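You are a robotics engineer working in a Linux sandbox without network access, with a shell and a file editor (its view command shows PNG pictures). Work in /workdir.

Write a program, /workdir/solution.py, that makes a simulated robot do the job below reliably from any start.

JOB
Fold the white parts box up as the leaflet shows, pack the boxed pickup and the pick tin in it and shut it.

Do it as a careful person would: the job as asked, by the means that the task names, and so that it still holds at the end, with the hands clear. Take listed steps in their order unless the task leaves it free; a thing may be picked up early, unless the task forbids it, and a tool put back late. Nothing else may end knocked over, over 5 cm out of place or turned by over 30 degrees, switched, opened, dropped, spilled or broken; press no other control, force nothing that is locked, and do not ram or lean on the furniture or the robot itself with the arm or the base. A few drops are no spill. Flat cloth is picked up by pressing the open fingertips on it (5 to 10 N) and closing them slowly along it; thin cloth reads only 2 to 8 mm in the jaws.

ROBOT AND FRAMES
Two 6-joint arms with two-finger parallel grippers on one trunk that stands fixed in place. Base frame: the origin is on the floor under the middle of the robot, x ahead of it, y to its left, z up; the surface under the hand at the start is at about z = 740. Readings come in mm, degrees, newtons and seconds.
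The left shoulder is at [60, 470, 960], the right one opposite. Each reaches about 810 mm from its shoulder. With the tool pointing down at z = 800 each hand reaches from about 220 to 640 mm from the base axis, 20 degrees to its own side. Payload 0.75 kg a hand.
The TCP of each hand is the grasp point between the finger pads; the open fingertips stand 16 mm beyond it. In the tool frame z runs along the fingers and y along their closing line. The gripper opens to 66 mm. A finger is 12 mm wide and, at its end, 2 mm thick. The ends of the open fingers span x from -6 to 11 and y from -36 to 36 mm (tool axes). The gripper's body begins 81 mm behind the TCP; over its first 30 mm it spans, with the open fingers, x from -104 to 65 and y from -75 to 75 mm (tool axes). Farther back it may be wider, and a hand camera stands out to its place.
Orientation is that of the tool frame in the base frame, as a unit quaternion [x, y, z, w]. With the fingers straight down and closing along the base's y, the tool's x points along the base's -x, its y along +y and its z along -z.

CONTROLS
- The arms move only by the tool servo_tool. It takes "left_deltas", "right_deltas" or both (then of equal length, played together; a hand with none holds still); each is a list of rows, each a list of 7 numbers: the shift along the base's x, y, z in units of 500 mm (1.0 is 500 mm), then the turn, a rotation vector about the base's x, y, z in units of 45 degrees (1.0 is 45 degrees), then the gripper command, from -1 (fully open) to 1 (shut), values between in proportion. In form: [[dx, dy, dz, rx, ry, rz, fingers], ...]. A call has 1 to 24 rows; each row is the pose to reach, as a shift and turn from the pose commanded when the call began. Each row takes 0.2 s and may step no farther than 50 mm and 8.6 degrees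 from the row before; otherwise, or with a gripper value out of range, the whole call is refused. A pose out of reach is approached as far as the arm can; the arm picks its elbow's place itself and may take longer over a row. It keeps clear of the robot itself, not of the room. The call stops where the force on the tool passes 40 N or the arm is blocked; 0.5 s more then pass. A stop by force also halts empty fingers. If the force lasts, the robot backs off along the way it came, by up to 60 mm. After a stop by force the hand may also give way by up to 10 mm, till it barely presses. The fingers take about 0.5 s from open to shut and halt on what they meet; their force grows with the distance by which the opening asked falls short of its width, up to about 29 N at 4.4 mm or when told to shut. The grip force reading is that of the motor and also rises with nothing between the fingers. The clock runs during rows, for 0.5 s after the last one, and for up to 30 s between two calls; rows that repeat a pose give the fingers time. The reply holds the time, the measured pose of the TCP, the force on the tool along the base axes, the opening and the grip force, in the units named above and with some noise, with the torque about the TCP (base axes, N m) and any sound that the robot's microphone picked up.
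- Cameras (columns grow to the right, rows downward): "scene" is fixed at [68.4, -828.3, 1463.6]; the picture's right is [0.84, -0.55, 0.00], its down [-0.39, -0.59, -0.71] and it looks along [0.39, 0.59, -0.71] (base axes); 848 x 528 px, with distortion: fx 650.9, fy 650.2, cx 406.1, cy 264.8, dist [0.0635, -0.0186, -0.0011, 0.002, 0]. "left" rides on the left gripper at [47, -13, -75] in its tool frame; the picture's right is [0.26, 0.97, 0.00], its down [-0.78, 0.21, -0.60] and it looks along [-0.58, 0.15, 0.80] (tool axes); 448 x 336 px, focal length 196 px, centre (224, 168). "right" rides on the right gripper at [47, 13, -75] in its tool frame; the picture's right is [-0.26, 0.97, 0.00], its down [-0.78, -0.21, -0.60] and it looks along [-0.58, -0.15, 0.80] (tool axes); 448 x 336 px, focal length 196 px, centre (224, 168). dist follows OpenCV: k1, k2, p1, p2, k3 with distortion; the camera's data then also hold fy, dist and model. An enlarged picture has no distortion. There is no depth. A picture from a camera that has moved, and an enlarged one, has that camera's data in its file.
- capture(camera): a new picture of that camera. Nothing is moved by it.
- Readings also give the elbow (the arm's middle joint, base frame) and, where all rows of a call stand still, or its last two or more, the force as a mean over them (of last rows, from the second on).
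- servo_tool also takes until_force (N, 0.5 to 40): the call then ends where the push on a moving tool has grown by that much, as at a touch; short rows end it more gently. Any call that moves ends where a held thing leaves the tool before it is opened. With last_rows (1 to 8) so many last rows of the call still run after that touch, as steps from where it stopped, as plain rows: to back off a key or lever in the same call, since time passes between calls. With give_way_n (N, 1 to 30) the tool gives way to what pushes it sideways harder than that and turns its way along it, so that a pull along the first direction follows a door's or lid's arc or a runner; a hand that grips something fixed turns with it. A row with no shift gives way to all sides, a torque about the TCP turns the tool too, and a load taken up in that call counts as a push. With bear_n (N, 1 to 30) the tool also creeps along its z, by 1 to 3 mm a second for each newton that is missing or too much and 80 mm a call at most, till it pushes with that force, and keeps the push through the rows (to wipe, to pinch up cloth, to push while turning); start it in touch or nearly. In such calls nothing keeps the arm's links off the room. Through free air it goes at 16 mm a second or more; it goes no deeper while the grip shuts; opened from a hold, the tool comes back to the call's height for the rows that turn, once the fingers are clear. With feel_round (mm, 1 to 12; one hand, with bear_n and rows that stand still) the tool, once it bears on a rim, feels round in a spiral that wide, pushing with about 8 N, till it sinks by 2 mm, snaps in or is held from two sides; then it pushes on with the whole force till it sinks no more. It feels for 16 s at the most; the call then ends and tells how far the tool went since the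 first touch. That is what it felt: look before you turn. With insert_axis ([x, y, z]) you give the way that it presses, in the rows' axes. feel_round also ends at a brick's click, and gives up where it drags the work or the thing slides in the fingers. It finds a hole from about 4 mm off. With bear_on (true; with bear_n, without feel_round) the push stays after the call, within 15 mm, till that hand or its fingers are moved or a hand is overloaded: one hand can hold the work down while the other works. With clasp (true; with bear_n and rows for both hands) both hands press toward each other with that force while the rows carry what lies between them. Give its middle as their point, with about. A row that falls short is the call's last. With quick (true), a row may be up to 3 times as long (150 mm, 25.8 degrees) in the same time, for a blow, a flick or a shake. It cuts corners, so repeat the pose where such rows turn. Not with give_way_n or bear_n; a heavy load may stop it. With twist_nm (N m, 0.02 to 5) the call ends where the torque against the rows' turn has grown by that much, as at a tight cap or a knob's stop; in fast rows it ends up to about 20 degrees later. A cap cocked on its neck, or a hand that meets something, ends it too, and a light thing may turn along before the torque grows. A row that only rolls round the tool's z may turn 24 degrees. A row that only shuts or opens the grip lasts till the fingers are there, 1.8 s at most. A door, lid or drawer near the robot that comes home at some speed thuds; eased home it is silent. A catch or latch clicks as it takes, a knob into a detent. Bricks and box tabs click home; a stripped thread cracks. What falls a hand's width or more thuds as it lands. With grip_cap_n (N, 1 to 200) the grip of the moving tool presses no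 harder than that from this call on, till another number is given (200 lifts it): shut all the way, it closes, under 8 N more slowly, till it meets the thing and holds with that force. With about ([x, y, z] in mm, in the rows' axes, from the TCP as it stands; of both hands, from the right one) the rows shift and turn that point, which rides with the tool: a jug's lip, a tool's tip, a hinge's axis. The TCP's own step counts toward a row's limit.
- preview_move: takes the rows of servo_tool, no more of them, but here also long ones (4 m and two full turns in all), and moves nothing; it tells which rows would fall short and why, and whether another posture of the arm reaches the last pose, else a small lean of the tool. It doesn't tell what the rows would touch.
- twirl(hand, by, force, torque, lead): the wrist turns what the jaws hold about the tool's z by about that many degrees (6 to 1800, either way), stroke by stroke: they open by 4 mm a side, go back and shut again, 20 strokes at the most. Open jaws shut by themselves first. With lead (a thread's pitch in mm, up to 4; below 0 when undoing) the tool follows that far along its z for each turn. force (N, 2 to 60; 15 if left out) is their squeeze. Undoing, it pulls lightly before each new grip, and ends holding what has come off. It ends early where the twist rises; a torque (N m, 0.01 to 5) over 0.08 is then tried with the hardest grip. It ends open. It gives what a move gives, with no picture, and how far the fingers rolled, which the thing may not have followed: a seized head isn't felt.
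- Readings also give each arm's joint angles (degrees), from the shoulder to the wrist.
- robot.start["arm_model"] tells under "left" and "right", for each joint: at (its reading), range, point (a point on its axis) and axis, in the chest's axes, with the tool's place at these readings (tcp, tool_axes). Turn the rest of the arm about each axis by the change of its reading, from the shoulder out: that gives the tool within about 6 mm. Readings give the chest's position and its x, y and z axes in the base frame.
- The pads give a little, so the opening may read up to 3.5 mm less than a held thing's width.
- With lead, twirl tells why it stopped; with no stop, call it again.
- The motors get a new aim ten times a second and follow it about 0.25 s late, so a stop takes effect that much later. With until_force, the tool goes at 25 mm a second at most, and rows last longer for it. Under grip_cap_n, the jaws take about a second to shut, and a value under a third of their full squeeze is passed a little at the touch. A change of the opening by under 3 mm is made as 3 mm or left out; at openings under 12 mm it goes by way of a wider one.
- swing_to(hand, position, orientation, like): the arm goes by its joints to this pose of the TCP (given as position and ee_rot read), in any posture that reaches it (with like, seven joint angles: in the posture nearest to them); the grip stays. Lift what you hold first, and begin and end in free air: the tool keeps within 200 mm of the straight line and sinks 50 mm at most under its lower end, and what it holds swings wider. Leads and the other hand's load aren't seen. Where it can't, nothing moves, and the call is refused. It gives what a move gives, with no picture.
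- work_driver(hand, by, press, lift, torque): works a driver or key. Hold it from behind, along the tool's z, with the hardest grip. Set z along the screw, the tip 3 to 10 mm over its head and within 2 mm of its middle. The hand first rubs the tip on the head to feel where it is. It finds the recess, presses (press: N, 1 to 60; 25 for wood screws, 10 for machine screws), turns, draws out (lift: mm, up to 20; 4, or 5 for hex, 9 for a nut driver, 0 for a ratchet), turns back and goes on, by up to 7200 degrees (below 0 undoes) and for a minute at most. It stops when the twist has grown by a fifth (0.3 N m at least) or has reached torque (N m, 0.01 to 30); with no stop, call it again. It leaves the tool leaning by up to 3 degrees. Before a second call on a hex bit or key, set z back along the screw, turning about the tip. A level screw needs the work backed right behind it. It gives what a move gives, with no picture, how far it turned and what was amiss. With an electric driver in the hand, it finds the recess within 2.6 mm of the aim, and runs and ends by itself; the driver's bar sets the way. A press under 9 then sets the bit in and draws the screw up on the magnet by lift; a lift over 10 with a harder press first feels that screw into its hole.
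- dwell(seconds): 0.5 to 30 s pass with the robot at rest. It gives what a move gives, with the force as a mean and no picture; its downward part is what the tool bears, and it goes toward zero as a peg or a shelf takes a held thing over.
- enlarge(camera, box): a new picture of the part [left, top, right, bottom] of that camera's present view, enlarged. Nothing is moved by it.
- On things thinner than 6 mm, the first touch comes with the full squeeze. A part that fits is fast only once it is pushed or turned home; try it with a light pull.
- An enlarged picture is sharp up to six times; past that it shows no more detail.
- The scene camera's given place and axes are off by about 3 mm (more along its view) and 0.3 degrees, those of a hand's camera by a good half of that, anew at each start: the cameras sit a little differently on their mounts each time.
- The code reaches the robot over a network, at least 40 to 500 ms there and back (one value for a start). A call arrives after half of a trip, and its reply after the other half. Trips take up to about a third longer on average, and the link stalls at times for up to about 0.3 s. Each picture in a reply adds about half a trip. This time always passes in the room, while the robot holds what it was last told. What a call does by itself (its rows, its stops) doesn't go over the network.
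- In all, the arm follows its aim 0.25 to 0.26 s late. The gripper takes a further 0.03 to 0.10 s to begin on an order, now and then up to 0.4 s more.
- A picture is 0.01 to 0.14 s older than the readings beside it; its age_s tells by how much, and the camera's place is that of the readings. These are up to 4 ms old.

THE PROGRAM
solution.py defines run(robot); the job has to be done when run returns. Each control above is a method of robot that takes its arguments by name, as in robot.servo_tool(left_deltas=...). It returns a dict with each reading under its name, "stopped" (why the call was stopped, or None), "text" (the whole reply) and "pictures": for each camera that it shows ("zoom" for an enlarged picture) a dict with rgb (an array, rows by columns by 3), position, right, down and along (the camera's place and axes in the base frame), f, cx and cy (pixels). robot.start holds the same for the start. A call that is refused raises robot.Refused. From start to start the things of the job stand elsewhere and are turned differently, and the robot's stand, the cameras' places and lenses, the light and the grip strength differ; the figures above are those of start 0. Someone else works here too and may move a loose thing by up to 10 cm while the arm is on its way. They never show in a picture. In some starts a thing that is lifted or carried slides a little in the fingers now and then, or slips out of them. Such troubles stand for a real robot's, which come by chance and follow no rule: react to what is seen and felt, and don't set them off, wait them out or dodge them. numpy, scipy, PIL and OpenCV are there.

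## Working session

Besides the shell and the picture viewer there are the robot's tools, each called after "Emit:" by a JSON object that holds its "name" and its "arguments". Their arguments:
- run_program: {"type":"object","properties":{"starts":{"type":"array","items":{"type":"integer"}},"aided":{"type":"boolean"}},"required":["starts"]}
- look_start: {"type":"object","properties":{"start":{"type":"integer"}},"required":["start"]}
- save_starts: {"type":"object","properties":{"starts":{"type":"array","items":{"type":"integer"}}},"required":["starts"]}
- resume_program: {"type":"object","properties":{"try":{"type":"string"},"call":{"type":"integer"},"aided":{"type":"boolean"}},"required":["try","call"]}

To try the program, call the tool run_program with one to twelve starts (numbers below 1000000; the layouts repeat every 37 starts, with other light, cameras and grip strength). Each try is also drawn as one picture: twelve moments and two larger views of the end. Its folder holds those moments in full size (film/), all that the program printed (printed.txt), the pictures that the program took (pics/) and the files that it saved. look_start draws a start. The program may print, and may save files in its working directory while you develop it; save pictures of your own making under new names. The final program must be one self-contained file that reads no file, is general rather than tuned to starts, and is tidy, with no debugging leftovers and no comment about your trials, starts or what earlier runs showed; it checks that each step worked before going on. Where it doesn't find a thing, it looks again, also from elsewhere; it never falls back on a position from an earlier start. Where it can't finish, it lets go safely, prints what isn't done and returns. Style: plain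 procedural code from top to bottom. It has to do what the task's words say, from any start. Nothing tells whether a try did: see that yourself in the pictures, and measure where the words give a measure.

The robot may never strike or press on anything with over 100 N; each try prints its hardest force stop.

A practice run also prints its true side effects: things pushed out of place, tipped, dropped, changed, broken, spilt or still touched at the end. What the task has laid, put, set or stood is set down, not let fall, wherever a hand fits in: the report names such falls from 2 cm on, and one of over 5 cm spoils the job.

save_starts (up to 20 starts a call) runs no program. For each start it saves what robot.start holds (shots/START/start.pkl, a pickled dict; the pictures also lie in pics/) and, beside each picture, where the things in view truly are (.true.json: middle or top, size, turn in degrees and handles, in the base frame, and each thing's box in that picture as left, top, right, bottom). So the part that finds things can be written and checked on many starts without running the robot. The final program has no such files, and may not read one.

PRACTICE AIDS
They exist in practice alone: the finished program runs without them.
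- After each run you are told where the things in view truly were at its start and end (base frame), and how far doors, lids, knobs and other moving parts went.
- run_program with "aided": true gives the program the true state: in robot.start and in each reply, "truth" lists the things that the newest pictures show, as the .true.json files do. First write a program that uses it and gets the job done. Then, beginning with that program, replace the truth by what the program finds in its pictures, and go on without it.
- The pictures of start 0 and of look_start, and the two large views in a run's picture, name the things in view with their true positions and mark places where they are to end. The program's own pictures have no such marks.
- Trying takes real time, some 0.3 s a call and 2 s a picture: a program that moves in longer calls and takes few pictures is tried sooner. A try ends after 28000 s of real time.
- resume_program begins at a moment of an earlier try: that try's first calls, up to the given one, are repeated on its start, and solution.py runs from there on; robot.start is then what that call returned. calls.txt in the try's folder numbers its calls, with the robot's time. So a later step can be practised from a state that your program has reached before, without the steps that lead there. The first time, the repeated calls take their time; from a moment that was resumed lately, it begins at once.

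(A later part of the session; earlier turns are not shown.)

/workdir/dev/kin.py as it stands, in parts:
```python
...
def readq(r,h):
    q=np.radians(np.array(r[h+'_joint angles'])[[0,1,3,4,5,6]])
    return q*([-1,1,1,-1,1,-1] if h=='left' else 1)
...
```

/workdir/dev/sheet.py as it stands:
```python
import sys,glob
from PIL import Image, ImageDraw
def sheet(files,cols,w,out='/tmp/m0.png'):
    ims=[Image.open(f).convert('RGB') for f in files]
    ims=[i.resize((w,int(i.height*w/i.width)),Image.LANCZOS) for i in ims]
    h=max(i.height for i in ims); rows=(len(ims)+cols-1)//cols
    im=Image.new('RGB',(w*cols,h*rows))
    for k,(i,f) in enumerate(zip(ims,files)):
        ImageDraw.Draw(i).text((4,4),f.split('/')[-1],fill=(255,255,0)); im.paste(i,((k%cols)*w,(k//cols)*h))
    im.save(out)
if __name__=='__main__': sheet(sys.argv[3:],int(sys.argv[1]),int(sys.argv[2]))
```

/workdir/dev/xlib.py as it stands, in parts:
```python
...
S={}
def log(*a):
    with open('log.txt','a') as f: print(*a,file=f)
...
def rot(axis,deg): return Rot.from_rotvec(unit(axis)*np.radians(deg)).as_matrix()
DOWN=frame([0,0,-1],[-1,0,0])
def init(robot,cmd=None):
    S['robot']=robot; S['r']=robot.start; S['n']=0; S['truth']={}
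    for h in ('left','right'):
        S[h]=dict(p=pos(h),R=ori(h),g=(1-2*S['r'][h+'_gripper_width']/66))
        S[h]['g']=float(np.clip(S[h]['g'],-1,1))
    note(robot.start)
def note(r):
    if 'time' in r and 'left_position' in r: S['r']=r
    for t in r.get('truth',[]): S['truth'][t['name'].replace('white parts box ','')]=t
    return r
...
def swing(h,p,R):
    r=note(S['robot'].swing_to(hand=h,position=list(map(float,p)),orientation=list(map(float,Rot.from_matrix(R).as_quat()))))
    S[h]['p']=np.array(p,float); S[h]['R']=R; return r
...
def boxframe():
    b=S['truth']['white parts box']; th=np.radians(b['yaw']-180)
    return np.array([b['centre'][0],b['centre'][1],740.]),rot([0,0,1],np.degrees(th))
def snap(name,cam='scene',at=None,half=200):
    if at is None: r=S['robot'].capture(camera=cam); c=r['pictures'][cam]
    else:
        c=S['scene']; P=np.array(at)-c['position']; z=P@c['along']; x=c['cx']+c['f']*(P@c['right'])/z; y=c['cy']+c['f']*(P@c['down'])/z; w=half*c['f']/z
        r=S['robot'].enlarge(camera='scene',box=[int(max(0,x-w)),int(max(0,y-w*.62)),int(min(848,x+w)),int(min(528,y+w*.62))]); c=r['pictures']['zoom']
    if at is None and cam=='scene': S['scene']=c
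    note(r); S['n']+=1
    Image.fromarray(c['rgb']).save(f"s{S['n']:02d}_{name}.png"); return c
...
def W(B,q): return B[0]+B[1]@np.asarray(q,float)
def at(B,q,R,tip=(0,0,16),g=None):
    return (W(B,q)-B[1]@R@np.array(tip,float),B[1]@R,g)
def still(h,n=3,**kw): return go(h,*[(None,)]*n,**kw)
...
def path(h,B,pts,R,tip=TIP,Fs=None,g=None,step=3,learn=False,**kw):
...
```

View /tmp/m0.png

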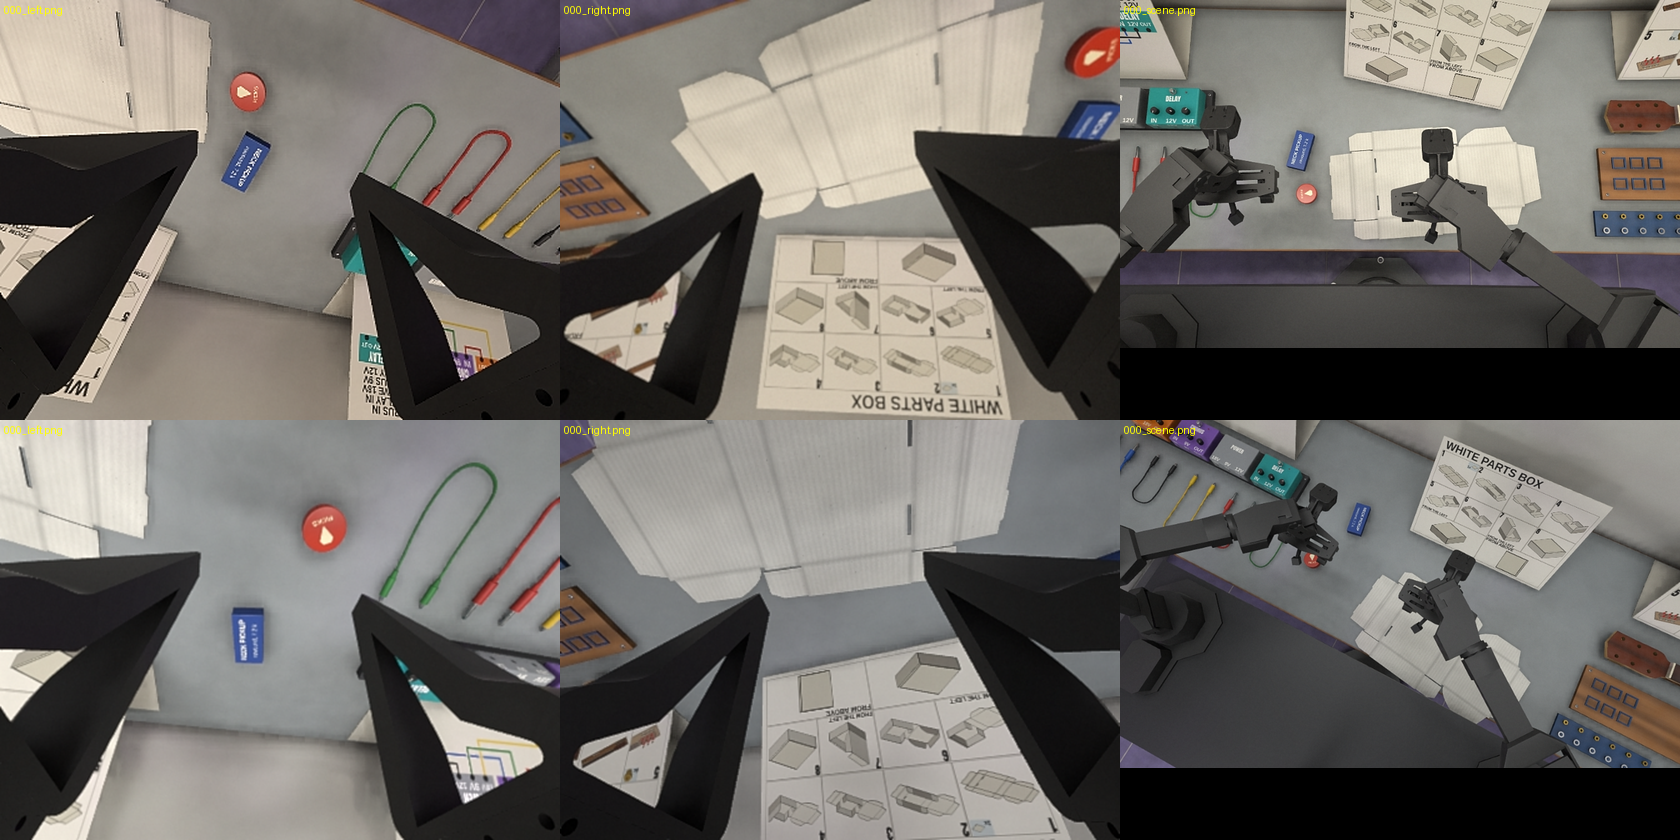

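```bash
cd /workdir; cat > /tmp/e.py <<'EOF'
import pickle
def run(robot):
    init(robot); B=boxframe(); data=[]
    swing('left',[300,400,950],DOWN); swing('right',[300,-450,950],DOWN)
    r=robot.capture(camera='scene'); data.append(('scene',r['pictures']['scene'],None,None)); S['scene']=r['pictures']['scene']
    c=snap('z',at=W(B,[0,-70,0]),half=300); data.append(('zoom',c,None,None))
    for h,v0,park in (('right',-60,[300,-450,950]),('left',40,[300,400,950])):
        s=1 if h=='left' else -1
        for (u,v,z,yaw,lean,side) in [(-60,0,160,0,0,0),(-60,0,80,0,0,0),(-60,0,80,45,0,0),(-60,0,80,90,0,0),(-60,0,80,-45,0,0),(-60,0,80,-90,0,0),(-110,0,60,90,0,0),(40,0,60,90,0,0),(40,0,60,-90,0,0),
                                      (-60,0,80,0,0,25),(-60,0,80,0,0,45),(-60,0,80,0,25,0),(-60,0,80,0,-25,0),(-60,s*100,80,0,0,0),(-60,0,160,0,0,0)]:
            R=rot([0,1,0],lean)@rot([1,0,0],-s*side)@rot([0,0,1],yaw)@DOWN
            p,Rw,_=at(B,[u,v0+v,z],R)
            try: swing(h,p,Rw)
            except robot.Refused as e: log('refused',h,u,v,z,yaw,lean,side); continue
            still(h,3)
            r=note(robot.capture(camera=h)); data.append((h,r['pictures'][h],{k:v for k,v in r.items() if k not in('pictures','truth','text')},(u,v,z,yaw,lean,side)))
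        swing(h,park,DOWN)
    pickle.dump((data,B),open('data.pkl','wb'))
EOF
cat dev/xlib.py /tmp/e.py > solution.py
```

```text
(no output)
```

Emit:
{"name": "run_program", "arguments": {"starts": [12,4], "aided": true}}

```text
start 12: the program ran to its end; ended at 92 s after 86 calls; force stops 0; side effects: none; picture: runs/011_start12/film.png
truly, at the start (base frame, mm): white parts box middle [425.0, -79.0, 741.0], turned -175.0 degrees; boxed pickup middle [501.0, 188.0, 750.0], turned -14.0 degrees; white parts box inside top [425.0, -81.0, 743.0], turned -175.0 degrees; pick tin middle [392.0, 169.0, 749.0], turned -171.0 degrees; white parts box right side middle [313.0, -88.0, 741.0], turned to -0.0 degrees (shut 90.0, open 0.0); white parts box right back ear middle [321.0, -194.0, 741.0], turned to 0.0 degrees (shut 90.0, open 0.0); white parts box back wall middle [433.0, -186.0, 741.0], turned to -0.0 degrees (shut 90.0, open 0.0); white parts box right front ear middle [304.0, 20.0, 741.0], turned to -0.0 degrees (shut 90.0, open 0.0); white parts box front wall middle [416.0, 28.0, 741.0], turned to -0.0 degrees (shut 90.0, open 0.0); white parts box right lid wing middle [340.0, -299.0, 741.0], turned to 0.0 degrees (shut 90.0, open 0.0); white parts box inner wall middle [412.0, 85.0, 741.0], turned to -0.0 degrees (shut 90.0, open 0.0); white parts box wall top middle [414.0, 57.0, 741.0], turned to -0.0 degrees (shut 90.0, open 0.0); white parts box lid middle [441.0, -287.0, 741.0], turned to 0.0 degrees (shut 90.0, open 0.0); white parts box left side middle [536.0, -70.0, 741.0], turned to 0.0 degrees (shut 90.0, open 0.0); white parts box left back ear middle [545.0, -176.0, 741.0], turned to 0.0 degrees (shut 90.0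, open 0.0); green power lead middle [390.0, 421.0, 743.0]
truly, at the end (base frame, mm): white parts box middle [425.0, -79.0, 741.0], turned -175.0 degrees; boxed pickup middle [501.0, 188.0, 750.0], turned -14.0 degrees; white parts box inside top [425.0, -81.0, 743.0], turned -175.0 degrees; pick tin middle [392.0, 169.0, 749.0], turned -171.0 degrees; bush nut middle [341.0, -555.0, 753.0], turned -90.0 degrees; green power lead middle [390.0, 421.0, 743.0]; bush nut middle [341.0, -597.0, 753.0], turned -90.0 degrees; white parts box right lid wing middle [340.0, -299.0, 741.0], turned to 0.0 degrees (shut 90.0, open 0.0); white parts box lid flap middle [449.0, -385.0, 741.0], turned to 0.0 degrees (shut 90.0, open 0.0); bush nut middle [341.0, -639.0, 753.0], turned -90.0 degrees; green power plug middle [483.0, 388.0, 745.0], turned -90.0 degrees; green power plug middle [483.0, 452.0, 745.0], turned -90.0 degrees; peg board middle [324.0, -660.0, 749.0], turned -90.0 degrees; red jack plug middle [473.0, 527.0, 747.0], turned -90.0 degrees; white parts box lid middle [441.0, -287.0, 741.0], turned to 0.0 degrees (shut 90.0, open 0.0); white parts box right back ear middle [321.0, -194.0, 741.0], turned to 0.0 degrees (shut 90.0, open 0.0)
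truly, parts that move: white parts box right side turns from 90 (shut) to 0 (open) degrees: -0 at the start, -0 to -0 on the way, -0 at the end; white parts box right back ear turns from 90 (shut) to 0 (open) degrees: 0 at the start, 0 to 0 on the way, 0 at the end; white parts box back wall turns from 90 (shut) to 0 (open) degrees: -0 at the start, -0 to -0 on the way, -0 at the end; white parts box right front ear turns from 90 (shut) to 0 (open) degrees: -0 at the start, -0 to -0 on the way, -0 at the end; white parts box front wall turns from 90 (shut) to 0 (open) degrees: -0 at the start, -0 to -0 on the way, -0 at the end; white parts box right lid wing turns from 90 (shut) to 0 (open) degrees: 0 at the start, 0 to 0 on the way, 0 at the end; white parts box inner wall turns from 90 (shut) to 0 (open) degrees: -0 at the start, -0 to -0 on the way, -0 at the end; white parts box wall top turns from 90 (shut) to 0 (open) degrees: -0 at the start, -0 to -0 on the way, -0 at the end

start 4: the program ran to its end; ended at 124 s after 86 calls; force stops 0; side effects: none; picture: runs/011_start4/film.png
truly, at the start (base frame, mm): white parts box middle [328.0, -105.0, 741.0], turned 172.0 degrees; boxed pickup middle [554.0, 213.0, 750.0], turned -171.0 degrees; white parts box inside top [328.0, -107.0, 743.0], turned 172.0 degrees; pick tin middle [377.0, 276.0, 749.0], turned -58.0 degrees; white parts box inner wall middle [351.0, 58.0, 741.0], turned to -0.0 degrees (shut 90.0, open 0.0); white parts box left side middle [439.0, -121.0, 741.0], turned to 0.0 degrees (shut 90.0, open 0.0); white parts box front wall middle [343.0, 1.0, 741.0], turned to -0.0 degrees (shut 90.0, open 0.0); white parts box back wall middle [312.0, -212.0, 741.0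], turned to -0.0 degrees (shut 90.0, open 0.0); green power plug middle [433.0, 388.0, 745.0], turned -90.0 degrees; white parts box right side middle [217.0, -89.0, 741.0], turned to -0.0 degrees (shut 90.0, open 0.0); white parts box wall top middle [347.0, 29.0, 741.0], turned to -0.0 degrees (shut 90.0, open 0.0); white parts box left front ear middle [454.0, -15.0, 741.0], turned to -0.0 degrees (shut 90.0, open 0.0); white parts box left back ear middle [423.0, -227.0, 741.0], turned to 0.0 degrees (shut 90.0, open 0.0); green power lead middle [340.0, 421.0, 743.0]; white parts box right front ear middle [232.0, 17.0, 741.0], turned to -0.0 degrees (shut 90.0, open 0.0); white parts box right back ear middle [202.0, -195.0, 741.0], turned to 0.0 degrees (shut 90.0, open 0.0)
truly, at the end (base frame, mm): white parts box middle [328.0, -105.0, 741.0], turned 172.0 degrees; boxed pickup middle [554.0, 213.0, 750.0], turned -171.0 degrees; white parts box inside top [328.0, -107.0, 743.0], turned 172.0 degrees; pick tin middle [377.0, 276.0, 749.0], turned -58.0 degrees; green power lead middle [340.0, 421.0, 743.0]; white parts box lid flap middle [284.0, -409.0, 741.0], turned to 0.0 degrees (shut 90.0, open 0.0); bush nut middle [291.0, -555.0, 753.0], turned -90.0 degrees; bush nut middle [291.0, -597.0, 753.0], turned -90.0 degrees; green power plug middle [433.0, 388.0, 745.0], turned -90.0 degrees; green power plug middle [433.0, 452.0, 745.0], turned -90.0 degrees; white parts box lid middle [298.0, -313.0, 741.0], turned to 0.0 degrees (shut 90.0, open 0.0); white parts box left lid wing middle [398.0, -330.0, 741.0], turned to 0.0 degrees (shut 90.0, open 0.0); red jack plug middle [423.0, 527.0, 747.0], turned -90.0 degrees; bush nut middle [291.0,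 -639.0, 753.0], turned -90.0 degrees; white parts box right lid wing middle [197.0, -301.0, 741.0], turned to 0.0 degrees (shut 90.0, open 0.0); peg board middle [274.0, -660.0, 749.0], turned -90.0 degrees
truly, parts that move: white parts box inner wall turns from 90 (shut) to 0 (open) degrees: -0 at the start, -0 to -0 on the way, -0 at the end; white parts box left side turns from 90 (shut) to 0 (open) degrees: 0 at the start, 0 to 0 on the way, 0 at the end; white parts box front wall turns from 90 (shut) to 0 (open) degrees: -0 at the start, -0 to -0 on the way, -0 at the end; white parts box back wall turns from 90 (shut) to 0 (open) degrees: -0 at the start, -0 to -0 on the way, -0 at the end; white parts box right side turns from 90 (shut) to 0 (open) degrees: -0 at the start, -0 to -0 on the way, -0 at the end; white parts box wall top turns from 90 (shut) to 0 (open) degrees: -0 at the start, -0 to -0 on the way, -0 at the end; white parts box left front ear turns from 90 (shut) to 0 (open) degrees: -0 at the start, -0 to -0 on the way, -0 at the end; white parts box left back ear turns from 90 (shut) to 0 (open) degrees: 0 at the start, 0 to 0 on the way, 0 at the end
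```

```bash
cd /workdir; cat runs/011_start12/log.txt runs/011_start4/log.txt 2>/dev/null; python3 dev/sheet.py 5 380 runs/011_start12/pics/0*_right.png; ls runs/011_start12/pics | head -8
```

```text
refused left -60 0 160 0 0 0
refused left 40 0 60 90 0 0
refused left 40 0 60 -90 0 0
refused left -60 0 80 0 25 0
refused left -60 0 160 0 0 0
refused right -110 0 60 90 0 0
refused left -110 0 60 90 0 0
refused left 40 0 60 90 0 0
refused left 40 0 60 -90 0 0
refused left -60 0 80 0 25 0
000_left.json
000_left.png
000_right.json
000_right.png
000_scene.json
000_scene.png
003_scene.json
003_scene.png
```

View /tmp/m0.png

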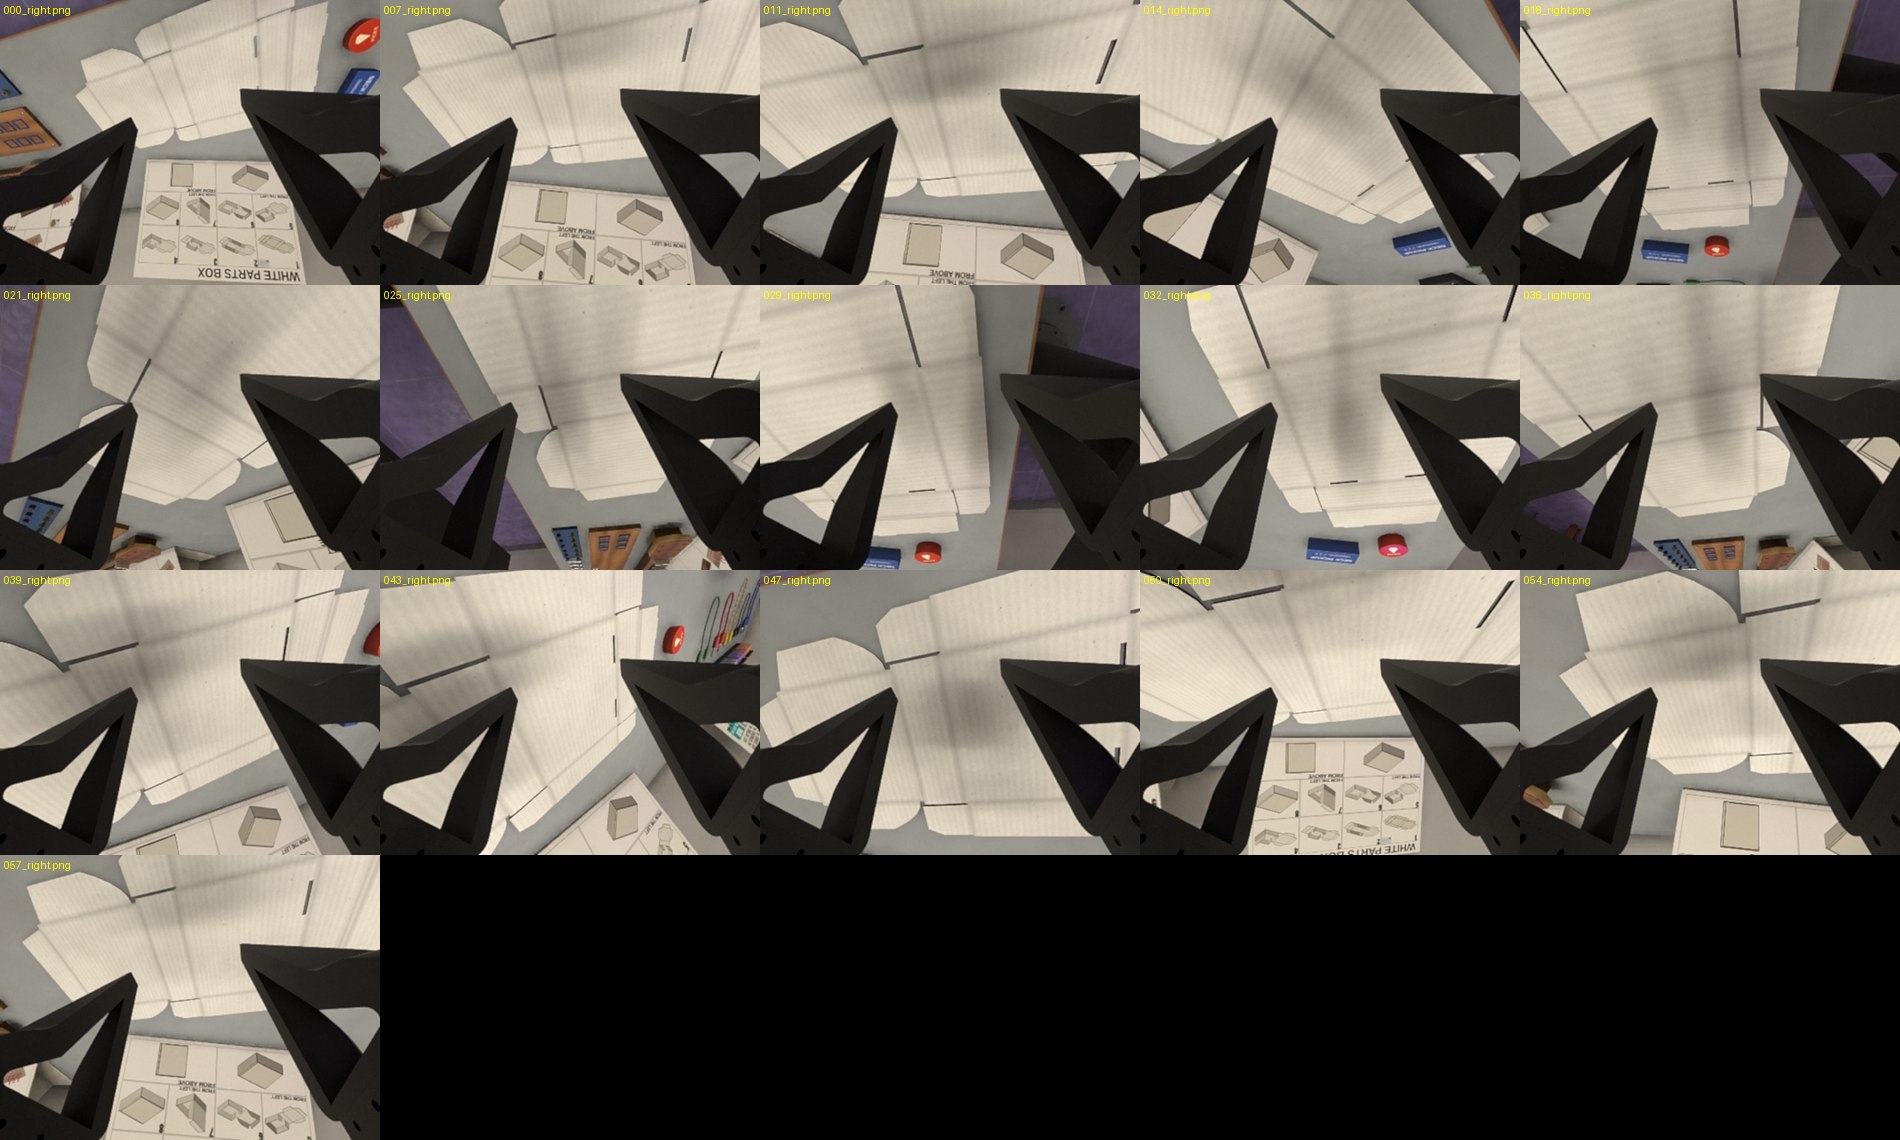

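```bash
cd /workdir; cat > dev/vis.py <<'EOF'
import numpy as np, cv2
from scipy.spatial.transform import Rotation as Rot
def unit(v): v=np.asarray(v,float); return v/np.linalg.norm(v)
def turn(v): return cv2.Rodrigues(np.radians(np.asarray(v,float)))[0]
HALF=1.5
def make_panels():
    P={'floor':(None,None,None,[(86.5,-81.6),(86.5,81.6),(-86.5,81.6),(-86.5,-81.6)],[])}
    def across(name,parent,v,side,half,cuts):
        n=len(half); poly=half+[(-u,w) for u,w in half[::-1]]
        P[name]=(parent,(0,v),(side,0),poly,sorted(set(cuts+[2*n-2-c for c in cuts])))
    across('F','floor',81.6,1,[(88,81.6),(88,132.5)],[0])
    across('T','F',132.5,1,[(88,132.5),(84,139.5)],[])
    across('I','T',139.5,1,[(84,139.5),(81,189.3)],[0])
    across('B','floor',-81.6,-1,[(87,-81.6),(87,-134)],[0])
    across('L','B',-134,-1,[(82.5,-134),(82.5,-287)],[])
    across('P','L',-287,-1,[(77.7,-288.5),(66,-331.7)],[0,1])
    for k,s in (('f',1),('n',-1)):
        m=lambda pts:[(s*u,v) for u,v in pts]
        P['S'+k]=('floor',(s*86.5,0),(0,-s),m([(86.5,-79),(138.2,-79),(138.2,79),(86.5,79)]),[1])
        for e,t in (('f',1),('b',-1)):
            P['E'+e+k]=('S'+k,(0,t*79),(t,0),m([(136.3,t*79),(136.3,t*118.7),(126.7,t*138.6),(90,t*138.6),(90,t*79)]),[0,1,2,3])
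        P['W'+k]=('L',(s*82.5,0),(0,-s),m([(82.5,-139),(91,-142),(99,-148),(108,-157),(126.5,-188),(126.5,-265),(82.5,-281.5)]),[0,1,2,3,4,5])
    return P
PANELS=make_panels()
def make_edges(step=4.):
    out=[]
    def add(name,a,b,inside):
        a=np.array(a,float); b=np.array(b,float); L=np.linalg.norm(b-a); t=(b-a)/L; n=np.array([t[1],-t[0]])
        if (np.array(inside)-a)@n>0: n=-n
        k=max(1,int((L-2)/step))
        for i in range(k): out.append((name,a+t*(1+(L-2)*(i+.5)/k),t,n))
    for name,(_,_,_,poly,cuts) in PANELS.items():
        for c in cuts: add(name,poly[c],poly[(c+1)%len(poly)],np.mean(poly,0))
    for s in (1,-1):
        add('floor',(s*29.3,73),(s*66.3,73),(0,0)); add('floor',(s*29.3,77.7),(s*66.3,77.7),(0,100))
        add('I',(s*30.3,192.3),(s*64.3,192.3),(0,0)); add('I',(s*64.3,189.3),(s*81,189.3),(0,0)); add('I',(0,189.3),(s*30.3,189.3),(0,0))
    z=lambda i:np.array([[*o[i],0] for o in out])
    return np.array([o[0] for o in out]),z(1),z(2),z(3)
EDGE_OF,EDGE_P,EDGE_T,EDGE_N=make_edges()
def frames(ang):
    out={'floor':(np.eye(3),np.array([0,0,HALF]))}
    for name,(parent,pt,ax,_,_) in PANELS.items():
        if parent:
            R=turn(np.array([*ax,0.])*ang.get(name,0)); c=np.array([*pt,0.]); Rp,tp=out[parent]
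            out[name]=(Rp@R,tp+Rp@(c-R@c))
    return out
def edges3(ang,eye):
    fr=frames(ang); P=np.empty_like(EDGE_P); T=P.copy(); N=P.copy(); Z=P.copy()
    for name,(R,t) in fr.items():
        m=EDGE_OF==name; P[m]=EDGE_P[m]@R.T+t; T[m]=EDGE_T[m]@R.T; N[m]=EDGE_N[m]@R.T; Z[m]=R[:,2]
    Z*=np.sign(((eye-P)*Z).sum(1))[:,None]
    return P+HALF*Z,T,N,Z,fr
def hidden(P,eye,fr,own):
    out=np.zeros(len(P),bool)
    for name,(R,t) in fr.items():
        a=(P-t)@R; e=(eye-t)@R; s=a[:,2]/(a[:,2]-e[2]+1e-9); x=a[:,:2]+s[:,None]*(e[:2]-a[:,:2])
        poly=np.array(PANELS[name][3]); d=np.roll(poly,-1,0)-poly; n=np.stack([d[:,1],-d[:,0]],1)/np.linalg.norm(d,axis=1)[:,None]
        n*=np.sign(((poly-poly.mean(0))*n).sum(1))[:,None]
        out|=(s>0)&(s<1)&(own!=name)&((x@n.T-(poly*n).sum(1)).max(1)<2.5)
    return out
def pixels(c,X):
    z=np.maximum(X[...,2],1e-3); x=X[...,0]/z; y=X[...,1]/z
    if c.get('dist') is not None:
        k1,k2,p1,p2,k3=c['dist']; r2=np.minimum(x*x+y*y,2); g=1+r2*(k1+r2*(k2+r2*k3))
        x,y=x*g+2*p1*x*y+p2*(r2+2*x*x),y*g+p1*(r2+2*y*y)+2*p2*x*y
    return np.stack([c['cx']-.5+c['f']*x,c['cy']-.5+c.get('fy',c['f'])*y],-1)
def cam_pose(c): return np.array(c['position'],float),np.stack([c['right'],c['down'],c['along']],1).astype(float)
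def prepare(c):
    if 'grey' in c: return
    rgb=np.asarray(c['rgb'],np.float32); g=rgb.min(2); c['white']=np.percentile(g,92)
    c['grey']=cv2.GaussianBlur(g,(0,0),0.7)/c['white']
    dark=cv2.morphologyEx((rgb.max(2)<0.33*c['white']).astype(np.uint8),cv2.MORPH_OPEN,np.ones((7,7),np.uint8))
    c['free']=(1-cv2.dilate(dark,np.ones((9,9),np.uint8))).astype(np.float32); c['free'][:2]=c['free'][-2:]=0; c['free'][:,:2]=c['free'][:,-2:]=0
def sample(img,xy):
    xy=np.asarray(xy,np.float32); sh=xy.shape[:-1]; xy=xy.reshape(-1,sh[-1],2)
    return cv2.remap(img,xy[...,0],xy[...,1],cv2.INTER_LINEAR,borderValue=0).reshape(sh)
def seen_edges(c,eye,R,ang):
    P,T,N,Z,fr=edges3(ang,eye); X=(P-eye)@R; p=pixels(c,X); t=pixels(c,X+T@R)-p; o=pixels(c,X+N@R)-p
    n=np.stack([t[:,1],-t[:,0]],1); n/=np.linalg.norm(n,axis=1)[:,None]+1e-9; n*=np.sign((n*o).sum(1))[:,None]
    h,w=c['grey'].shape
    ok=(X[:,2]>15)&(p[:,0]>0)&(p[:,0]<w)&(p[:,1]>0)&(p[:,1]<h)&~hidden(P,eye,fr,EDGE_OF)&(((eye-P)*Z).sum(1)>0.12*np.linalg.norm(eye-P,axis=1))
    return np.nonzero(ok)[0],p[ok],n[ok]
def steps(c,p,n,reach):
    s=np.arange(-reach-1.5,reach+1.6,.5); t=np.stack([-n[:,1],n[:,0]],1); xy=p[:,None]+s[None,:,None]*n[:,None]
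    g=sum(sample(c['grey'],xy+k*t[:,None]) for k in (-1,0,1))/3; free=sample(c['free'],xy)>.99
    d=(g[:,:-4]-g[:,4:])*free[:,2:-2]*(g[:,:-4]>.5)
    return s[2:-2],d
def match(c,p,n,reach):
    s,d=steps(c,p,n,reach)
    peak=(d[:,1:-1]>=d[:,:-2])&(d[:,1:-1]>d[:,2:])&(d[:,1:-1]>.045)&(d[:,:-2]>0)&(d[:,2:]>0)
    score=np.where(peak,np.minimum(d[:,1:-1],.15)*np.exp(-.7*(s[1:-1]/reach)**2),0); k=score.argmax(1)+1; i=np.arange(len(p))
    a,b,e=d[i,k-1],d[i,k],d[i,k+1]
    return s[k]+.25*(a-e)/np.minimum(a-2*b+e,-1e-6),score.max(1)>0
def best_shift(c,p,n,reach):
    gx=cv2.Sobel(cv2.GaussianBlur(c['grey'],(0,0),1.5),cv2.CV_32F,1,0)*c['free']; gy=cv2.Sobel(cv2.GaussianBlur(c['grey'],(0,0),1.5),cv2.CV_32F,0,1)*c['free']
    o=np.stack(np.meshgrid(*[np.arange(-reach,reach+1,2.)]*2),-1).reshape(-1,2); xy=p[None]+o[:,None]
    return o[np.clip(-(sample(gx,xy)*n[:,0]+sample(gy,xy)*n[:,1]),0,.25).sum(1).argmax()]
def fit(c,eye,R,ang,free=(),sd_pos=6.,sd_rot=4.,sd_ang=10.,reaches=(16,10,6,4,3,2),shift=30):
    prepare(c); free=list(free); sd=np.array([sd_pos]*3+[sd_rot]*3+[sd_ang]*len(free),float); x=np.zeros(len(sd))
    def state(x): return eye+x[:3],turn(x[3:6])@R,{**ang,**{k:ang.get(k,0)+v for k,v in zip(free,x[6:])}}
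    def where(x,idx):
        e,Q,a=state(x); return pixels(c,(edges3(a,e)[0][idx]-e)@Q)
    if shift:
        idx,p,n=seen_edges(c,*state(x)); o=best_shift(c,p,n,shift); x[3:6]=R@np.degrees([o[1],-o[0],0])/c['f']*.8
    for reach in reaches:
        idx,p,n=seen_edges(c,*state(x))
        if len(idx)<8: return None
        s,ok=match(c,p,n,reach); J=np.stack([((where(x+.1*e,idx)-p)*n).sum(1)/.1 for e in np.eye(len(x))],1); dx=np.zeros(len(x)); sc=max(reach/4,.4)
        for _ in range(8):
            w=ok/(1+((s-J@dx)/sc)**2)**2/(3*sc*sc); H=J.T@(J*w[:,None])+np.diag(sd**-2); dx=np.linalg.solve(H,J.T@(w*s)-x/sd**2)
        x+=dx
    good=ok&(np.abs(s-J@dx)<1); e,Q,a=state(x)
    return dict(eye=e,R=Q,ang=a,n=int(good.sum()),of=int((sample(c['free'],p[None])[0]>.99).sum()),sd=np.sqrt(np.diag(np.linalg.inv(H))),idx=idx,res=s-J@dx,good=good,p=p,nrm=n)
def draw(c,f,k=2):
    im=cv2.resize(np.ascontiguousarray(c['rgb']),None,fx=k,fy=k,interpolation=cv2.INTER_CUBIC)
    for p,g in zip(f['p'],f['good']): cv2.circle(im,tuple(int(v) for v in np.round((p+.5)*k-.5)),1,(0,255,0) if g else (255,0,0),-1)
    return im
EOF
cat > /tmp/a.py <<'EOF'
import sys,pickle,time; sys.path.insert(0,'dev')
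from vis import *; from PIL import Image
import kin
np.set_printoptions(precision=1,suppress=True,linewidth=200)
for run in sys.argv[1:]:
  data,B=pickle.load(open(run+'/data.pkl','rb')); k=0
  for h,c,r,spec in data:
    e,R=cam_pose(c); e=(e-B[0])@B[1]; R=B[1].T@R; t0=time.time()
    f=fit(c,e,R,{},sd_rot=4 if r else 1)
    Image.fromarray(draw(c,f,2 if r else 1)).save(f'/tmp/f{k:02d}.png'); k+=1
    dR=f['R']@R.T; rv=np.degrees(Rot.from_matrix(dR).as_rotvec())
    if r:
        p=(np.array(r[h+'_position'])-B[0])@B[1]; Rt=B[1].T@Rot.from_quat(r[h+'_ee_rot']).as_matrix(); pt=f['eye']+dR@(p-e)
        print(h[0],spec,f['n'],f['of'],'dTCP',B[1]@(pt-p),'rot',B[1]@rv,'tool',rv@Rt,'sd',f['sd'].max().round(1),'q',np.degrees(kin.readq(r,h)).round(0))
    else: print(h,f['n'],f['of'],f['eye']-e,rv,time.time()-t0)
EOF
python3 /tmp/a.py runs/011_start12; python3 dev/sheet.py 3 640 /tmp/f0[0-8].png
```

```text
scene 496 496 [0.4 2.7 7.5] [-0.5  0.1  0.4] 0.37693095207214355
zoom 472 496 [4.5 5.5 7.2] [-0.6  0.3  0.4] 0.33678317070007324Traceback (most recent call last):
  File "/tmp/a.py", line 13, in <module>
    p=(np.array(r[h+'_position'])-B[0])@B[1]; Rt=B[1].T@Rot.from_quat(r[h+'_ee_rot']).as_matrix(); pt=f['eye']+dR@(p-e)
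                ~^^^^^^^^^^^^^^^
KeyError: 'right_position'
```

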